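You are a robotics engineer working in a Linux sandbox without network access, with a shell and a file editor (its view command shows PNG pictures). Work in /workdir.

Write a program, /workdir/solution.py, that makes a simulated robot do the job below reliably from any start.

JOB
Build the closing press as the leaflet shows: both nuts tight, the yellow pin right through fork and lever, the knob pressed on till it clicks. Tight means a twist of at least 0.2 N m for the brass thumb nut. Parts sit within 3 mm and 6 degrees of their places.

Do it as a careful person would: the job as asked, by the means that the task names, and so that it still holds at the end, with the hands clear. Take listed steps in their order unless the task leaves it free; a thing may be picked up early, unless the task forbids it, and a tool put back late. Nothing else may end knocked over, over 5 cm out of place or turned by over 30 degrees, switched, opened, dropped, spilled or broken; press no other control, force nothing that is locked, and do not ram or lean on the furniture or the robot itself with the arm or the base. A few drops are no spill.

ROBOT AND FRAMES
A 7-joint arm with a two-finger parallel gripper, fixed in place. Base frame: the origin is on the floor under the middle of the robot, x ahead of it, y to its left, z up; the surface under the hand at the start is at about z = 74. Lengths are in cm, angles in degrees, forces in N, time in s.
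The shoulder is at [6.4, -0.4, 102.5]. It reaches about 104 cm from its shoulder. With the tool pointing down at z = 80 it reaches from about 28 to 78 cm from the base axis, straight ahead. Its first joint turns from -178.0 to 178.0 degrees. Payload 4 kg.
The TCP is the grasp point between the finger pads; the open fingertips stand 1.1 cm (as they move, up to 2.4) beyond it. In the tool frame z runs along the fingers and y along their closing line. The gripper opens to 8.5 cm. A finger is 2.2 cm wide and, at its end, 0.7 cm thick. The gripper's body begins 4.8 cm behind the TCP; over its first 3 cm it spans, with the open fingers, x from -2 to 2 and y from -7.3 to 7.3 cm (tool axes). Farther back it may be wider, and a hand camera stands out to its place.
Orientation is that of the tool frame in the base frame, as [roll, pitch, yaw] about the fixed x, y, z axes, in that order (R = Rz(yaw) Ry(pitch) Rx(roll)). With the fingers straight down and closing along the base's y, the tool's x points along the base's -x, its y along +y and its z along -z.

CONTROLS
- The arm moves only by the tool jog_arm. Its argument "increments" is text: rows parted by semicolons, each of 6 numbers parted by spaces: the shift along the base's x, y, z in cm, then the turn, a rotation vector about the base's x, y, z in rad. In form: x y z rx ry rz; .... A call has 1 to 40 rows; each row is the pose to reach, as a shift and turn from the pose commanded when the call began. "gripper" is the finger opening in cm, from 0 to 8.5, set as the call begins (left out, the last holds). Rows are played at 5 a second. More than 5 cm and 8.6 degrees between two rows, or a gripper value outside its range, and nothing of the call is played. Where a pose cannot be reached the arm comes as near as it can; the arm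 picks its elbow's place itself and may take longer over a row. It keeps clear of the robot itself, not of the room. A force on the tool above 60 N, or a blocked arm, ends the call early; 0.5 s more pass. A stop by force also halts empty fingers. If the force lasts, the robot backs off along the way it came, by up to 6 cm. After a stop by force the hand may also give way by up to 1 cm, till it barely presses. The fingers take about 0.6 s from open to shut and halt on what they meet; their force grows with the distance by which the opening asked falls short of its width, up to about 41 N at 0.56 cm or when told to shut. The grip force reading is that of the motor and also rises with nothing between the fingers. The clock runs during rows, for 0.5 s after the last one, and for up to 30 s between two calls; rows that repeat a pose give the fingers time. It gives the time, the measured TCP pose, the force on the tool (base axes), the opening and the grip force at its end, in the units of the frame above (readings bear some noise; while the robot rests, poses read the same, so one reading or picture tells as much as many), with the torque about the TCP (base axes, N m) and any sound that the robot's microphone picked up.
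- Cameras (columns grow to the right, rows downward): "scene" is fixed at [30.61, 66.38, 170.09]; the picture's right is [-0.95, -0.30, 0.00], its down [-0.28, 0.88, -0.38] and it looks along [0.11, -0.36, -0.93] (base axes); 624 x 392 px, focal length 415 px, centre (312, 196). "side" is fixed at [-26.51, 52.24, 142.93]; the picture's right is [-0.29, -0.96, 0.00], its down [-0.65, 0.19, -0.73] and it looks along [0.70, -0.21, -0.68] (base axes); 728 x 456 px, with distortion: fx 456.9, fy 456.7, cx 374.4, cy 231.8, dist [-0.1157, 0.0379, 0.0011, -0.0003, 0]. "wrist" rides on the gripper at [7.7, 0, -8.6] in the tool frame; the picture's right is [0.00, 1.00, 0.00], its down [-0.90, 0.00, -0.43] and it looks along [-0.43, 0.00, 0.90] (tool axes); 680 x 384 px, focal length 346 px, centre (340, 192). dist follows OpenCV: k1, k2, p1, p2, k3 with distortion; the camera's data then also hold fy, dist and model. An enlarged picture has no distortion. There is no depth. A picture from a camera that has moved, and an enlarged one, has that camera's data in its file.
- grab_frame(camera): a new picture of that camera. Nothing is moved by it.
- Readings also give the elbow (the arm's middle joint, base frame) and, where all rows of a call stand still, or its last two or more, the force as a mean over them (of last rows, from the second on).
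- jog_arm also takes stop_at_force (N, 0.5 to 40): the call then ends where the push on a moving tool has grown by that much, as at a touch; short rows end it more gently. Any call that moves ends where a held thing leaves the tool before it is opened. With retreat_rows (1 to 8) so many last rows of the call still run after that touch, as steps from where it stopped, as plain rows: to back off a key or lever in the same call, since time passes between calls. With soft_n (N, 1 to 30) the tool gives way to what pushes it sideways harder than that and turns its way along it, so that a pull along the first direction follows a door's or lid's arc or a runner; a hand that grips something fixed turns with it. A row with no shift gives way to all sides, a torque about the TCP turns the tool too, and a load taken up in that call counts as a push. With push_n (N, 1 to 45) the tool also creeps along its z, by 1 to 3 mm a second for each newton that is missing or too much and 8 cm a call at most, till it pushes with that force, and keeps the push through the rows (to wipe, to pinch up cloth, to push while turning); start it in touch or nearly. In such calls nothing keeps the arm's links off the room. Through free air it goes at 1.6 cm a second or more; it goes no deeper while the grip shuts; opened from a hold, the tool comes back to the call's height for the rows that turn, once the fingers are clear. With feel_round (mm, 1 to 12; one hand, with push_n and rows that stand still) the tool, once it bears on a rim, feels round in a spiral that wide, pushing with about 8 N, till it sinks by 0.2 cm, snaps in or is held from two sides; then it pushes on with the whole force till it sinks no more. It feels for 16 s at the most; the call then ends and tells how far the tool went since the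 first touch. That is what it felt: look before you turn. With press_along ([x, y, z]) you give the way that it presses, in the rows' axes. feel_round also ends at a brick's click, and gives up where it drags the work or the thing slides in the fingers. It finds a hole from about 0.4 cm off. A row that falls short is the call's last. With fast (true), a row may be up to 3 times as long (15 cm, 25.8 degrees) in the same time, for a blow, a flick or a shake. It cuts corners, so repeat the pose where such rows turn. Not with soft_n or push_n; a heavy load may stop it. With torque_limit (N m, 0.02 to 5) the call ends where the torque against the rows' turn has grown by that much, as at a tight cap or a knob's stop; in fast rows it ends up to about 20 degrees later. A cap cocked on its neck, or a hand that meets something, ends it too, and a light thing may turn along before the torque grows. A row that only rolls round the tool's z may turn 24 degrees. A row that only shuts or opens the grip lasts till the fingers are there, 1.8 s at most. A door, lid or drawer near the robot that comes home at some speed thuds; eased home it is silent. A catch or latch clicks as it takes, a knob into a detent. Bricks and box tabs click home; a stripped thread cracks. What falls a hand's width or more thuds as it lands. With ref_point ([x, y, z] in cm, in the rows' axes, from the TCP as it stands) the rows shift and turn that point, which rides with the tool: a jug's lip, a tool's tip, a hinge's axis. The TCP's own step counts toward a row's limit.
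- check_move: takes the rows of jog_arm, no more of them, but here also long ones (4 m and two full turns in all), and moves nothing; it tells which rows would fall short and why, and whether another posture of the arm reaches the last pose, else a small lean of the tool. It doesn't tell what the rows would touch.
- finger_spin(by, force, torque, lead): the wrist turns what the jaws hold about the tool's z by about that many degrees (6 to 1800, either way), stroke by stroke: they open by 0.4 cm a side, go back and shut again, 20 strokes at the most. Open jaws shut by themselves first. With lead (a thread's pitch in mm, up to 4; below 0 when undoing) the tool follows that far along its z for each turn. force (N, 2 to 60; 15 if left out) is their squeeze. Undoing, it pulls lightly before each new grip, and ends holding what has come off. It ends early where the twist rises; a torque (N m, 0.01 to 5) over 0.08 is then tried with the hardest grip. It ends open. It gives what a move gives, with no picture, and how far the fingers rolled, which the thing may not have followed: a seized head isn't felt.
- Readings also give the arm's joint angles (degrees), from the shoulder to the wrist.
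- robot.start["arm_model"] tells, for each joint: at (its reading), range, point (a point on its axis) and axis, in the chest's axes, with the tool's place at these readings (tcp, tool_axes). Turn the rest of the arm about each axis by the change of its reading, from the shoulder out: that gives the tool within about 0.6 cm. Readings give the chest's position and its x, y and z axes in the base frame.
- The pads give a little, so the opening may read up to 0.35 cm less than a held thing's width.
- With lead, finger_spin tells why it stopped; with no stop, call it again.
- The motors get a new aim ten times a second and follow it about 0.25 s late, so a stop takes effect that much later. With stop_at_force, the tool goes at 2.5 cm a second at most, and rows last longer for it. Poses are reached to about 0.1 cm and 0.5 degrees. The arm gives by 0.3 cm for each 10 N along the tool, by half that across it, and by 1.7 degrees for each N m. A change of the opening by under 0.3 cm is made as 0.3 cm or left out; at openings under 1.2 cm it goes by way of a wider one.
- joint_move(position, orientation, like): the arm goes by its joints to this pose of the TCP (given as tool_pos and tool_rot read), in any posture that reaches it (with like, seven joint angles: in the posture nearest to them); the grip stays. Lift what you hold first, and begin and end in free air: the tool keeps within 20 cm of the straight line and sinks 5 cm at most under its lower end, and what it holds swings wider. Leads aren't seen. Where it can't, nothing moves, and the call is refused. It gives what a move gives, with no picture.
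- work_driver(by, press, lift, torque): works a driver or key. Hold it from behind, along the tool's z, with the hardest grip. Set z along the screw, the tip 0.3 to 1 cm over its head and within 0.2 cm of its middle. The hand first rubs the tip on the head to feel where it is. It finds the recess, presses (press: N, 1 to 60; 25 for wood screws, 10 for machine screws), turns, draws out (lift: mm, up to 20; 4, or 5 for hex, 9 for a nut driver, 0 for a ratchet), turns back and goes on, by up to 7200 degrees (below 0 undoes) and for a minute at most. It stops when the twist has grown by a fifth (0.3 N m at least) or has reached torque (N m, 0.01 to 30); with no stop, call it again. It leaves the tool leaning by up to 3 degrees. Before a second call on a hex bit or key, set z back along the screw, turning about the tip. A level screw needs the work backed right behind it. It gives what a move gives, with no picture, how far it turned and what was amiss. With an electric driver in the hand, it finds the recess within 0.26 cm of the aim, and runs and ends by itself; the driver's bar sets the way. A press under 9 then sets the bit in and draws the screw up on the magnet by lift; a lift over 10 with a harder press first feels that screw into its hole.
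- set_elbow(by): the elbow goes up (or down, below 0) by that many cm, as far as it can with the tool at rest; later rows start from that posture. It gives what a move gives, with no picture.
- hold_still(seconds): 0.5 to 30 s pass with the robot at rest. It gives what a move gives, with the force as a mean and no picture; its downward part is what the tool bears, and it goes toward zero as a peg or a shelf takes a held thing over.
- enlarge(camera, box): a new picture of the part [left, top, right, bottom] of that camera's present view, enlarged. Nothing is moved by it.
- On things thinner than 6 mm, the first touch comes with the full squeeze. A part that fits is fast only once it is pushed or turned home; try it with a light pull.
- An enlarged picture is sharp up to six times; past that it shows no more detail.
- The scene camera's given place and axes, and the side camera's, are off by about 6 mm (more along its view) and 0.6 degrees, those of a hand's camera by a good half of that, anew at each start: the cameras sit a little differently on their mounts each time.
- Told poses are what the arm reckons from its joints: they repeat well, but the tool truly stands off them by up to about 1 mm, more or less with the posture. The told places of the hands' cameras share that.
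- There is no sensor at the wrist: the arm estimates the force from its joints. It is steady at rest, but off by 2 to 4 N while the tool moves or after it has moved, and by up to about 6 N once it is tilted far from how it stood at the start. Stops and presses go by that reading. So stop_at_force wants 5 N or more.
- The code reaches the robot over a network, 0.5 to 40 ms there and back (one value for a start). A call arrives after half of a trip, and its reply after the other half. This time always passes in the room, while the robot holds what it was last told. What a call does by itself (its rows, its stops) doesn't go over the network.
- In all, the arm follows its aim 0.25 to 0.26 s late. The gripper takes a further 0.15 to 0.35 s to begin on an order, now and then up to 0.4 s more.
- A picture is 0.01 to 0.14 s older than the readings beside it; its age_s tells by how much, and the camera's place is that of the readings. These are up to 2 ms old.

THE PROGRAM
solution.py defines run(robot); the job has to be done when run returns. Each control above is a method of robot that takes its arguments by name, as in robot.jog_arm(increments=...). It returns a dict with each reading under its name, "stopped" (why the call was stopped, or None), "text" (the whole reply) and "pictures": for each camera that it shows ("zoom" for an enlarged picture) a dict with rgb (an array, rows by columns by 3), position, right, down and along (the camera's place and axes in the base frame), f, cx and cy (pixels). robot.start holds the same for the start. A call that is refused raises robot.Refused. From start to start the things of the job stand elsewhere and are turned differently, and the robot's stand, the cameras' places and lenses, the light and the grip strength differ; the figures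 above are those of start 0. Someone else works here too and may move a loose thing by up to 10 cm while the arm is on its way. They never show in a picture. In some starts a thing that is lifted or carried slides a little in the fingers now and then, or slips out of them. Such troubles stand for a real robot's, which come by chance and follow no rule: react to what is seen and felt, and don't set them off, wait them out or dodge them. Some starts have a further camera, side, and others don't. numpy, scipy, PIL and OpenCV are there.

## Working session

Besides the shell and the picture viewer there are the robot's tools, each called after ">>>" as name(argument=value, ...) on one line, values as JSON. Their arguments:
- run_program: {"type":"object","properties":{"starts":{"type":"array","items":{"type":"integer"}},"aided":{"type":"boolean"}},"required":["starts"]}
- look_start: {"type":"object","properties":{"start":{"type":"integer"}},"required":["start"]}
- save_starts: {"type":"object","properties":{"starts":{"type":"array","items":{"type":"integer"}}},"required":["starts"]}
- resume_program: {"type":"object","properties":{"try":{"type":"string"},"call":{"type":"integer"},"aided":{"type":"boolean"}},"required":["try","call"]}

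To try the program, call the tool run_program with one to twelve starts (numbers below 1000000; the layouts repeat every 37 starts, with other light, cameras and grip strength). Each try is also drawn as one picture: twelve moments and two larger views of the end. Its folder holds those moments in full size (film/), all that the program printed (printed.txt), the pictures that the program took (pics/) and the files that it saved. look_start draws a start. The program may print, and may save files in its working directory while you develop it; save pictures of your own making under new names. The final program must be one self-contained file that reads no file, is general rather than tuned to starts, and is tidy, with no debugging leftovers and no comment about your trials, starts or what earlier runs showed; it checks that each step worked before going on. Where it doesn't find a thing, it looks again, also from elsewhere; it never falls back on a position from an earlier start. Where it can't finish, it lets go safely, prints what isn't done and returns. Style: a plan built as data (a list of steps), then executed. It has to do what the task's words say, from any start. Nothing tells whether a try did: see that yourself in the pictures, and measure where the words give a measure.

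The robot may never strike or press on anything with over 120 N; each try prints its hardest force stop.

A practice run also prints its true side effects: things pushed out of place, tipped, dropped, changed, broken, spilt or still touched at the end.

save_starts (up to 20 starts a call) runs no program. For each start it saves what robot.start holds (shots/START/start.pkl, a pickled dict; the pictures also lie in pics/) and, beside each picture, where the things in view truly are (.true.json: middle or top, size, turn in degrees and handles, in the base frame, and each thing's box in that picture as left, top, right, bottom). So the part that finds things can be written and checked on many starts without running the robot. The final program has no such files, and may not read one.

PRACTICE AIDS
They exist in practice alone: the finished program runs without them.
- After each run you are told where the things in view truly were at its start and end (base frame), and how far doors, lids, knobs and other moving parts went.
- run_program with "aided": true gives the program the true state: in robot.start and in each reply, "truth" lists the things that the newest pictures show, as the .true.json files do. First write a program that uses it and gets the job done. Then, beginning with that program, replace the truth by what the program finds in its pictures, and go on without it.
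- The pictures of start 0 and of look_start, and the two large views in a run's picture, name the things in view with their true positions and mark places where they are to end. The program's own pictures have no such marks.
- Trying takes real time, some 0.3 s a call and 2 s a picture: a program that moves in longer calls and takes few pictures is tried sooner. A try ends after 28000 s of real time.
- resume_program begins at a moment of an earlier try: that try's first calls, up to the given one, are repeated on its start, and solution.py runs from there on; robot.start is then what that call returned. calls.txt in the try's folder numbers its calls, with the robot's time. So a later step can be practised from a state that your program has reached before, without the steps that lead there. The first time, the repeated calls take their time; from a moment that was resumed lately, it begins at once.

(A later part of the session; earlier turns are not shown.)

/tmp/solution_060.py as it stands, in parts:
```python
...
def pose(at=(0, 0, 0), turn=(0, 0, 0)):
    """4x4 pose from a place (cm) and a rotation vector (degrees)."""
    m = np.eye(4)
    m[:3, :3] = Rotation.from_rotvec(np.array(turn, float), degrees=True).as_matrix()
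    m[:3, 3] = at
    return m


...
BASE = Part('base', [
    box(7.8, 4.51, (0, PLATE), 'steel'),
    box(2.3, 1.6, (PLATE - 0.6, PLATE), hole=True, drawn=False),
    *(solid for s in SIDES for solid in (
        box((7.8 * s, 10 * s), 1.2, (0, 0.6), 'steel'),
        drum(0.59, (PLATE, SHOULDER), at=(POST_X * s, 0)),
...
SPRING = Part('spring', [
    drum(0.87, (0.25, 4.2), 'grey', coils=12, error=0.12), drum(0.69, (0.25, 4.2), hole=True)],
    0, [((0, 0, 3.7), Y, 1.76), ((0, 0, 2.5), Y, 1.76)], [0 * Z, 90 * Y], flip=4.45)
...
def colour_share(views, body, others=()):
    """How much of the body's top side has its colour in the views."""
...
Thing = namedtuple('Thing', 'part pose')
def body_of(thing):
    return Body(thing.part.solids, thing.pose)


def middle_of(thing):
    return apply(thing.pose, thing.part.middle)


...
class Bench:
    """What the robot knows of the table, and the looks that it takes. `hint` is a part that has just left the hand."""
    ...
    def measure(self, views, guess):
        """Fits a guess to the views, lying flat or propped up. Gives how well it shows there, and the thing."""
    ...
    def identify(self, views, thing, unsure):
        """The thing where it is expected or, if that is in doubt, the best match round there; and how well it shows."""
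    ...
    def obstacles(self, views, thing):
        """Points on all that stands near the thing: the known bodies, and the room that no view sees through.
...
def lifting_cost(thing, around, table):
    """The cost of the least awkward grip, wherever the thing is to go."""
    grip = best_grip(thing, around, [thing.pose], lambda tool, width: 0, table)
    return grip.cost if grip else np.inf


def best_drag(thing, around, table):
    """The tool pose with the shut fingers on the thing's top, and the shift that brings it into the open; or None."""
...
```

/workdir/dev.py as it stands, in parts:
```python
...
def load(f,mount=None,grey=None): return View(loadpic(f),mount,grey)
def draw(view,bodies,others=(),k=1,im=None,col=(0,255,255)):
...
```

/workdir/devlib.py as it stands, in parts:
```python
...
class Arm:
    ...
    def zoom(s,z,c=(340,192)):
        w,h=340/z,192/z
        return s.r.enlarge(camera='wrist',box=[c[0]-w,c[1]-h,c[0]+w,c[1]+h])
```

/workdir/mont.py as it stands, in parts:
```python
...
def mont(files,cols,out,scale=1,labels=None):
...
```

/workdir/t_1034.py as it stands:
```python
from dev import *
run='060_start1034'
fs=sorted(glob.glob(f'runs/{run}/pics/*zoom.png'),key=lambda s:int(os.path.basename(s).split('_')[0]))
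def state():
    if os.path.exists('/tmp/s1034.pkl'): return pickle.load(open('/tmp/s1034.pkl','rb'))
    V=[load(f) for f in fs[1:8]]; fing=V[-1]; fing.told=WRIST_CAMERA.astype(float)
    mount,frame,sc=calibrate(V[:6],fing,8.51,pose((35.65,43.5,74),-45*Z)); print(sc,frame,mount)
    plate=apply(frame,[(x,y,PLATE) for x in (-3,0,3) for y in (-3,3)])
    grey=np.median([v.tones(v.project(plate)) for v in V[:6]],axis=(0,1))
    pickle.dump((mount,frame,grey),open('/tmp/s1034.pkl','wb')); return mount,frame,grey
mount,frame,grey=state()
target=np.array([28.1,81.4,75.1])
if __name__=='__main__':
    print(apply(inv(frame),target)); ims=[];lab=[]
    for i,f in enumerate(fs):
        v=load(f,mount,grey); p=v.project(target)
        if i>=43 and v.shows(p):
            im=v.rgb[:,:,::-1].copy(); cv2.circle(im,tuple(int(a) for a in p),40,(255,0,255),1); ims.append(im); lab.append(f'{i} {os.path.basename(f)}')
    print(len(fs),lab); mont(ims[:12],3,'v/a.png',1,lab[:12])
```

View /workdir/v/a.png

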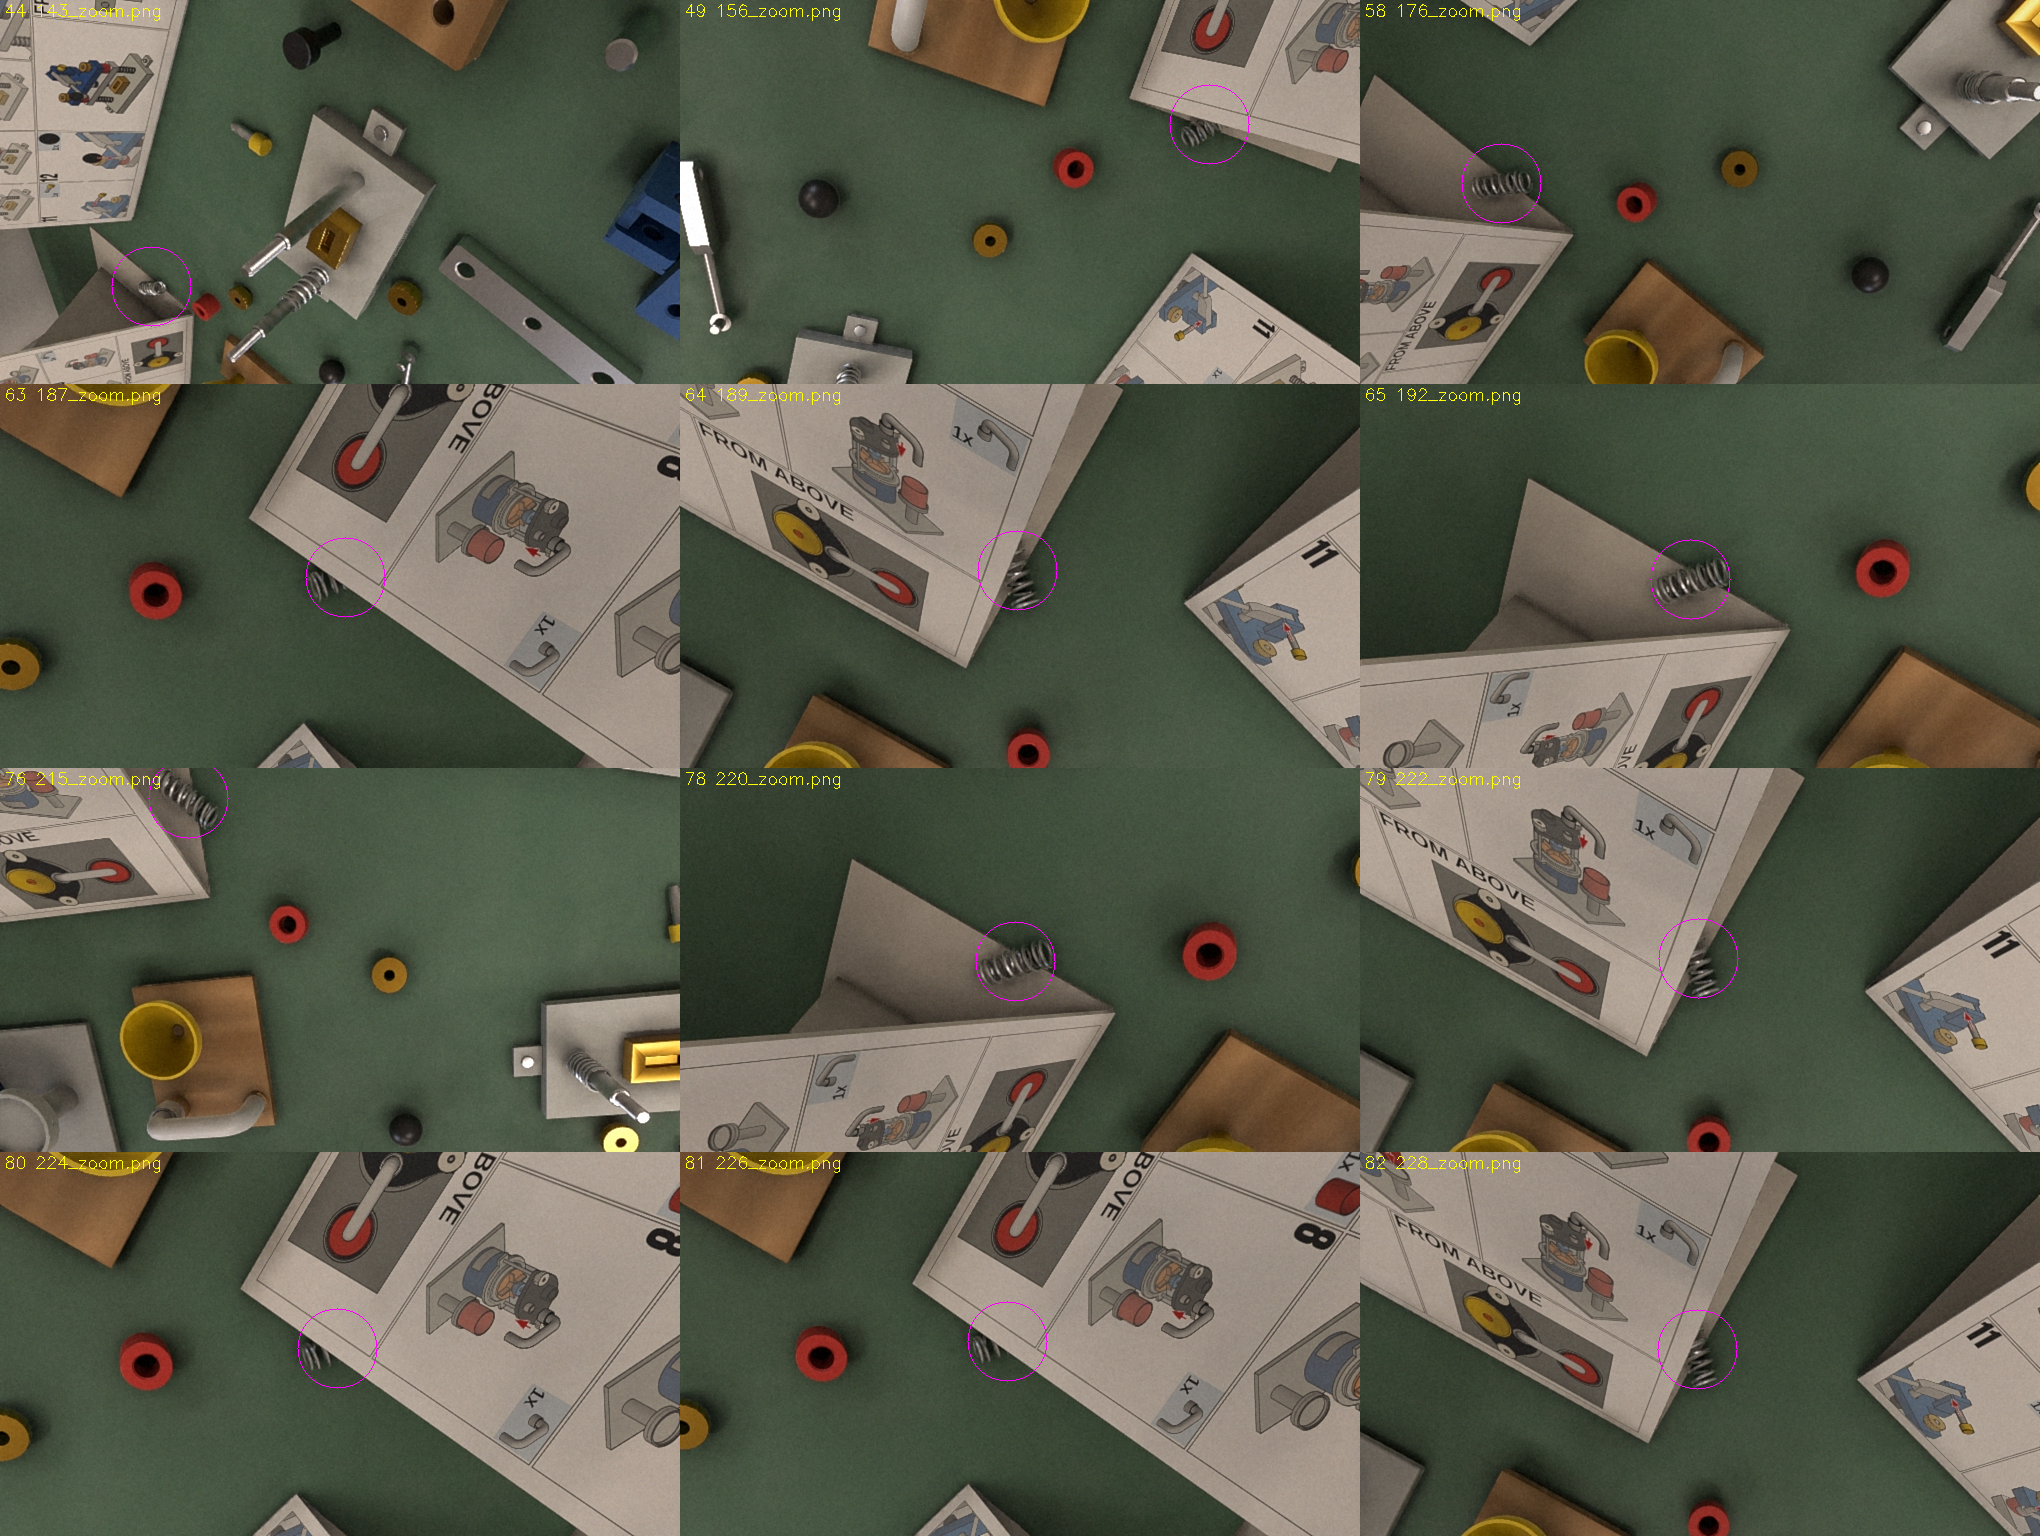

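```bash
cd /workdir && cat > t_1034b.py <<'P'
from t_1034 import *
b=Bench.__new__(Bench); b.frame=frame; b.built=[Thing(BASE,frame)]; b.loose=[]; b.hint=None
ims=[];lab=[]
for ids in ((63,64,65),(78,79,80),(81,82,83)):
    V=[load(fs[i],mount,grey) for i in ids]
    best=None
    for yaw in (-178,-170,170):
        at=pose(target,yaw*Z)@pose(turn=90*Y)@pose(-SPRING.middle)
        s,t=b.measure(V,Thing(SPRING,at)); print(ids,yaw,round(s,2),middle_of(t)-target,[round(b.measure([v],t)[0],2) for v in V],colour_share(V,body_of(t)))
    s,t2=b.identify(V,Thing(SPRING,at),True); print('identify',s,middle_of(t2))
    for v in V: ims.append(draw(v,[body_of(t)])); lab.append('')
    b.loose=[t]; around=b.obstacles(V,t); b.loose=[]
    print(len(around),'lift',lifting_cost(t,around,frame[2,3]),'drag',best_drag(t,around,frame[2,3]))
mont(ims,3,'v/a.png',1,lab)
P
python3 t_1034b.py
```

```text
(63, 64, 65) -178 0.24 [-0.081 -0.179 -0.007] [0.17, 0.24, 0.29] 0.662015503875969
(63, 64, 65) -170 0.21 [-0.086 -0.186 -0.004] [0.12, 0.27, 0.26] 0.6888888888888889
(63, 64, 65) 170 0.25 [ 0.046 -0.202 -0.008] [0.2, 0.28, 0.32] 0.6307385229540918
identify 0.5243030817073485 [28.029 81.292 74.921]
8027 lift inf drag (array([[-0.383,  0.866, -0.321, 28.648],
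       [ 0.663,  0.5  ,  0.557, 80.327],
       [ 0.643,  0.   , -0.766, 78.27 ],
       [ 0.   ,  0.   ,  0.   ,  1.   ]]), array([ 4.33, -2.5 ,  0.  ]))
(78, 79, 80) -178 0.23 [-0.098 -0.198 -0.006] [0.26, 0.25, 0.13] 0.6682134570765661
(78, 79, 80) -170 0.22 [ 0.023 -0.043 -0.001] [0.29, 0.24, 0.17] 0.694949494949495
(78, 79, 80) 170 0.25 [-0.223 -0.14  -0.005] [0.32, 0.29, 0.17] 0.6919959473150963
identify 0.5329357257394781 [27.999 81.409 74.913]
8086 lift inf drag None
(81, 82, 83) -178 0.22 [-0.238 -0.165 -0.006] [0.17, 0.26, 0.29] 0.7122247532270312
(81, 82, 83) -170 0.21 [-0.141 -0.13  -0.003] [0.17, 0.28, 0.28] 0.713855421686747
(81, 82, 83) 170 0.25 [-0.157 -0.211 -0.006] [0.18, 0.31, 0.33] 0.6697061803444783
identify 0.5193414639874034 [28.003 81.157 74.901]
8246 lift inf drag None
```

```bash
cd /workdir && for d in runs/060_start*; do echo "$d: $(wc -c < $d/printed.txt) bytes printed, spins $(grep -c finger_spin $d/calls.txt)"; done; ls runs/060_start1033 runs/060_start1033/film; cat fin.py t_nut.py; for r in 039 047; do for d in runs/${r}_start*; do awk '/^STEP 12/,/^DONE 12/' $d/log.txt | grep -E "^verdict|^left" | tail -3 | tr '\n' ' '; echo; done; done
```

```text
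runs/060_start1025: 0 bytes printed, spins 8
runs/060_start1026: 0 bytes printed, spins 8
runs/060_start1027: 0 bytes printed, spins 8
runs/060_start1028: 0 bytes printed, spins 8
runs/060_start1029: 0 bytes printed, spins 8
runs/060_start1030: 0 bytes printed, spins 8
runs/060_start1031: 0 bytes printed, spins 8
runs/060_start1032: 0 bytes printed, spins 8
runs/060_start1033: 0 bytes printed, spins 8
runs/060_start1034: 289 bytes printed, spins 0
runs/060_start1035: 0 bytes printed, spins 8
runs/060_start1036: 0 bytes printed, spins 8
runs/060_start1033:
calls.txt
film
film.png
pics
printed.txt
solution.py

runs/060_start1033/film:
00_0s.png
01_38s.png
02_63s.png
03_131s.png
04_221s.png
05_315s.png
06_393s.png
07_542s.png
08_791s.png
09_1103s.png
10_1227s.png
11_1409s.png
"""fin.py PREFIX: per run, steps done and what gave up"""
import sys,glob,re
for d in sorted(glob.glob(f'runs/{sys.argv[1]}*')):
    t=open(d+'/log.txt').read()
    print(d[5:],'done',len(re.findall('^DONE',t,re.M)),re.findall('^GAVE UP.*',t,re.M),re.findall(r'^DROPPED (.*?) \[',t,re.M),'slips',t.count('slipped out'))
import re,sys,glob
for f in sorted(glob.glob(f'runs/{sys.argv[1]}*/log.txt')):
    t=open(f).read(); out=[]
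    for k in (8,9):
        m=re.search(rf'^STEP {k} .*?(?=^STEP|\Z)',t,re.S|re.M)
        if not m: continue
        y=[float(v) for v in re.findall(r'inspect thumb nut.*yaw (\S+)',m[0])]
        if y: out.append(int((y[0]-y[-1])%360+2160))
    print(f.split('/')[1],out)
left -0.053 left 0.541 verdict True [-0.01 -0.   -0.02] 0.244 
left -0.004 left 0.632 verdict True [-0.01 -0.   -0.02] 0.237 
left -0.003 left 0.662 verdict True [-0.    0.01 -0.02] 0.351 
left -0.013 left 0.581 verdict True [-0.    0.01 -0.02] 0.247 
left -0.063 left 0.545 verdict True [ 0.01  0.02 -0.02] 0.414 
left -0.015 left 0.629 verdict True [ 0.01  0.02 -0.02] 0.323 
left -0.027 left 0.573 verdict True [ 0.03  0.01 -0.04] 0.22 
left -0.013 left 0.609 verdict True [ 0.01  0.01 -0.02] 0.541 
left -0.051 left 0.585 verdict True [-0.01  0.01 -0.04] 0.673 
left -0.007 left 0.604 verdict True [ 0.01 -0.   -0.01] 0.093 
left -0.031 left 0.62 verdict True [ 0.01  0.   -0.01] 0.363 
left 0.004 left 0.626 verdict True [-0.    0.   -0.04] 0.478 
left 0.004 left 0.584 verdict True [ 0.01  0.01 -0.02] 0.54 
left -0.022 left 0.579 verdict True [ 0.01 -0.01 -0.02] 0.739 
left -0.04 left 0.5 verdict True [-0.01 -0.01 -0.03] 0.336 
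left -0.037 left 0.522 verdict True [-0.01  0.01 -0.03] 0.283 
left 0.036 left 0.609 verdict True [ 0.01  0.03 -0.03] 0.255 
left -0.009 left 0.536 verdict True [ 0.02 -0.   -0.01] 0.986 
left 0.011 left 0.655 verdict True [ 0.02  0.01 -0.03] 0.979 

left -0.041 left 0.567 verdict True [ 0.01  0.   -0.03] 0.499 
left 0.009 left 0.695 verdict True [ 0.02  0.03 -0.03] 0.068 
left -0.021 left 0.552 verdict True [ 0.    0.02 -0.01] 0.458 
```

```bash
cd /workdir && for r in 039 047; do for d in runs/${r}_start*; do awk '/^STEP 12/,/^DONE 12/' $d/log.txt | grep -E "inspect pin" | tail -1 | cut -c1-150; done; done; python3 - <<'P'
import cv2,glob,numpy as np
ims=[]
for d in sorted(glob.glob('runs/060_start*')):
    if '1034' in d: continue
    fs=sorted(glob.glob(d+'/pics/*zoom.png'),key=lambda s:int(s.split('/')[-1].split('_')[0]))
    im=cv2.imread(fs[-1]); cv2.putText(im,d[-4:],(8,24),0,0.8,(0,255,255),2); ims.append(im)
ims.append(0*ims[0])
cv2.imwrite('v/a.png',np.vstack([np.hstack(ims[i:i+3]) for i in range(0,12,3)]))
P
```

```text
 fit233 inspect pin score 0.92 n99 d[-0.02  0.01 -0.01] r[-0.1  0.2  0. ] truth-fit [-0.04 -0.12 -0.13] tilt 11 yaw -45.0
 fit180 inspect pin score 0.93 n110 d[-0.02  0.01 -0.01] r[-0.2  0.2  0. ] truth-fit [ 0.03  0.07 -0.09] tilt 5 yaw -45.0
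 fit197 inspect pin score 0.86 n100 d[-0.02 -0.   -0.01] r[-0.3  0.2  0. ] truth-fit [-0.21 -0.09 -0.1 ] tilt 169 yaw -45.0
 fit186 inspect pin score 0.92 n98 d[-0.02 -0.   -0.01] r[-0.  -0.2  0. ] truth-fit [-0.06  0.06 -0.12] tilt 11 yaw -45.0
 fit255 inspect pin score 0.93 n98 d[-0.02 -0.03 -0.  ] r[-0.   0.4  0. ] truth-fit [ 0.03 -0.13 -0.04] tilt 9 yaw -45.0
 fit229 inspect pin score 0.89 n101 d[ 0.02  0.02 -0.  ] r[ 0.  -0.3 -0. ] truth-fit [-0.01 -0.05 -0.12] tilt 11 yaw -45.0
 fit182 inspect pin score 0.92 n109 d[ 0.03  0.03 -0.01] r[-0.   0.2 -0. ] truth-fit [-0.03  0.09 -0.04] tilt 11 yaw -90.0
 fit194 inspect pin score 0.87 n99 d[-0.02 -0.01  0.  ] r[-0.1  0.5  0. ] truth-fit [ 0.04 -0.01 -0.1 ] tilt 11 yaw -45.0
 fit178 inspect pin score 0.93 n103 d[-0.03 -0.   -0.01] r[-0.4 -0.5 -0. ] truth-fit [ 0.03 -0.04 -0.02] tilt 11 yaw -45.0
 fit178 inspect pin score 0.88 n97 d[0.01 0.01 0.  ] r[ 0.1  0.  -0. ] truth-fit [ 0.03 -0.02 -0.14] tilt 11 yaw -90.0
 fit258 inspect pin score 0.86 n105 d[-0.01 -0.01  0.  ] r[-0.3  0.2 -0. ] truth-fit [-0.03  0.02 -0.08] tilt 11 yaw -45.0
 fit192 inspect pin score 0.88 n103 d[-0.04 -0.   -0.  ] r[-0.2  0.4 -0. ] truth-fit [0.06 0.02 0.06] tilt 11 yaw -45.0
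 fit168 inspect pin score 0.89 n99 d[-0.02 -0.   -0.  ] r[-0.3  0.5 -0. ] truth-fit [ 0.03 -0.06 -0.08] tilt 11 yaw -45.0
 fit172 inspect pin score 0.85 n97 d[-0.02 -0.01  0.01] r[-0.4  0.6  0. ] truth-fit [ 0.03 -0.09 -0.16] tilt 12 yaw -46.0
 fit168 inspect pin score 0.89 n99 d[-0.03  0.01  0.01] r[-0.  -0.3  0. ] truth-fit [ 0.06 -0.09 -0.05] tilt 12 yaw -90.0
 fit206 inspect pin score 0.91 n106 d[-0.03  0.01 -0.01] r[-0.3  0.1 -0. ] truth-fit [-0.06 -0.02 -0.08] tilt 11 yaw -90.0
 fit170 inspect pin score 0.92 n108 d[-0.03 -0.02 -0.01] r[-0.2 -0.1  0. ] truth-fit [ 0.09  0.11 -0.09] tilt 11 yaw -45.0
 fit252 inspect pin score 0.91 n104 d[-0.01 -0.02 -0.01] r[ 0.4 -0.9 -0. ] truth-fit [ 0.09  0.14 -0.13] tilt 11 yaw -135.0
 fit207 inspect pin score 0.88 n98 d[-0.03 -0.02  0.  ] r[-0.8  0.6 -0. ] truth-fit [ 0.05 -0.05 -0.14] tilt 11 yaw -45.0
 fit196 inspect pin score 0.90 n107 d[-0.03 -0.    0.  ] r[-0.4  0.3 -0. ] truth-fit [-0.12 -0.01 -0.06] tilt 11 yaw -46.0
 fit173 inspect pin score 0.92 n99 d[-0.03 -0.03 -0.01] r[0.1 0.  0. ] truth-fit [-0.01 -0.08 -0.12] tilt 12 yaw -45.0
 fit182 inspect pin score 0.93 n98 d[-0.01 -0.01 -0.01] r[ 0.4  0.1 -0. ] truth-fit [-0.09  0.12 -0.1 ] tilt 11 yaw -45.0
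```

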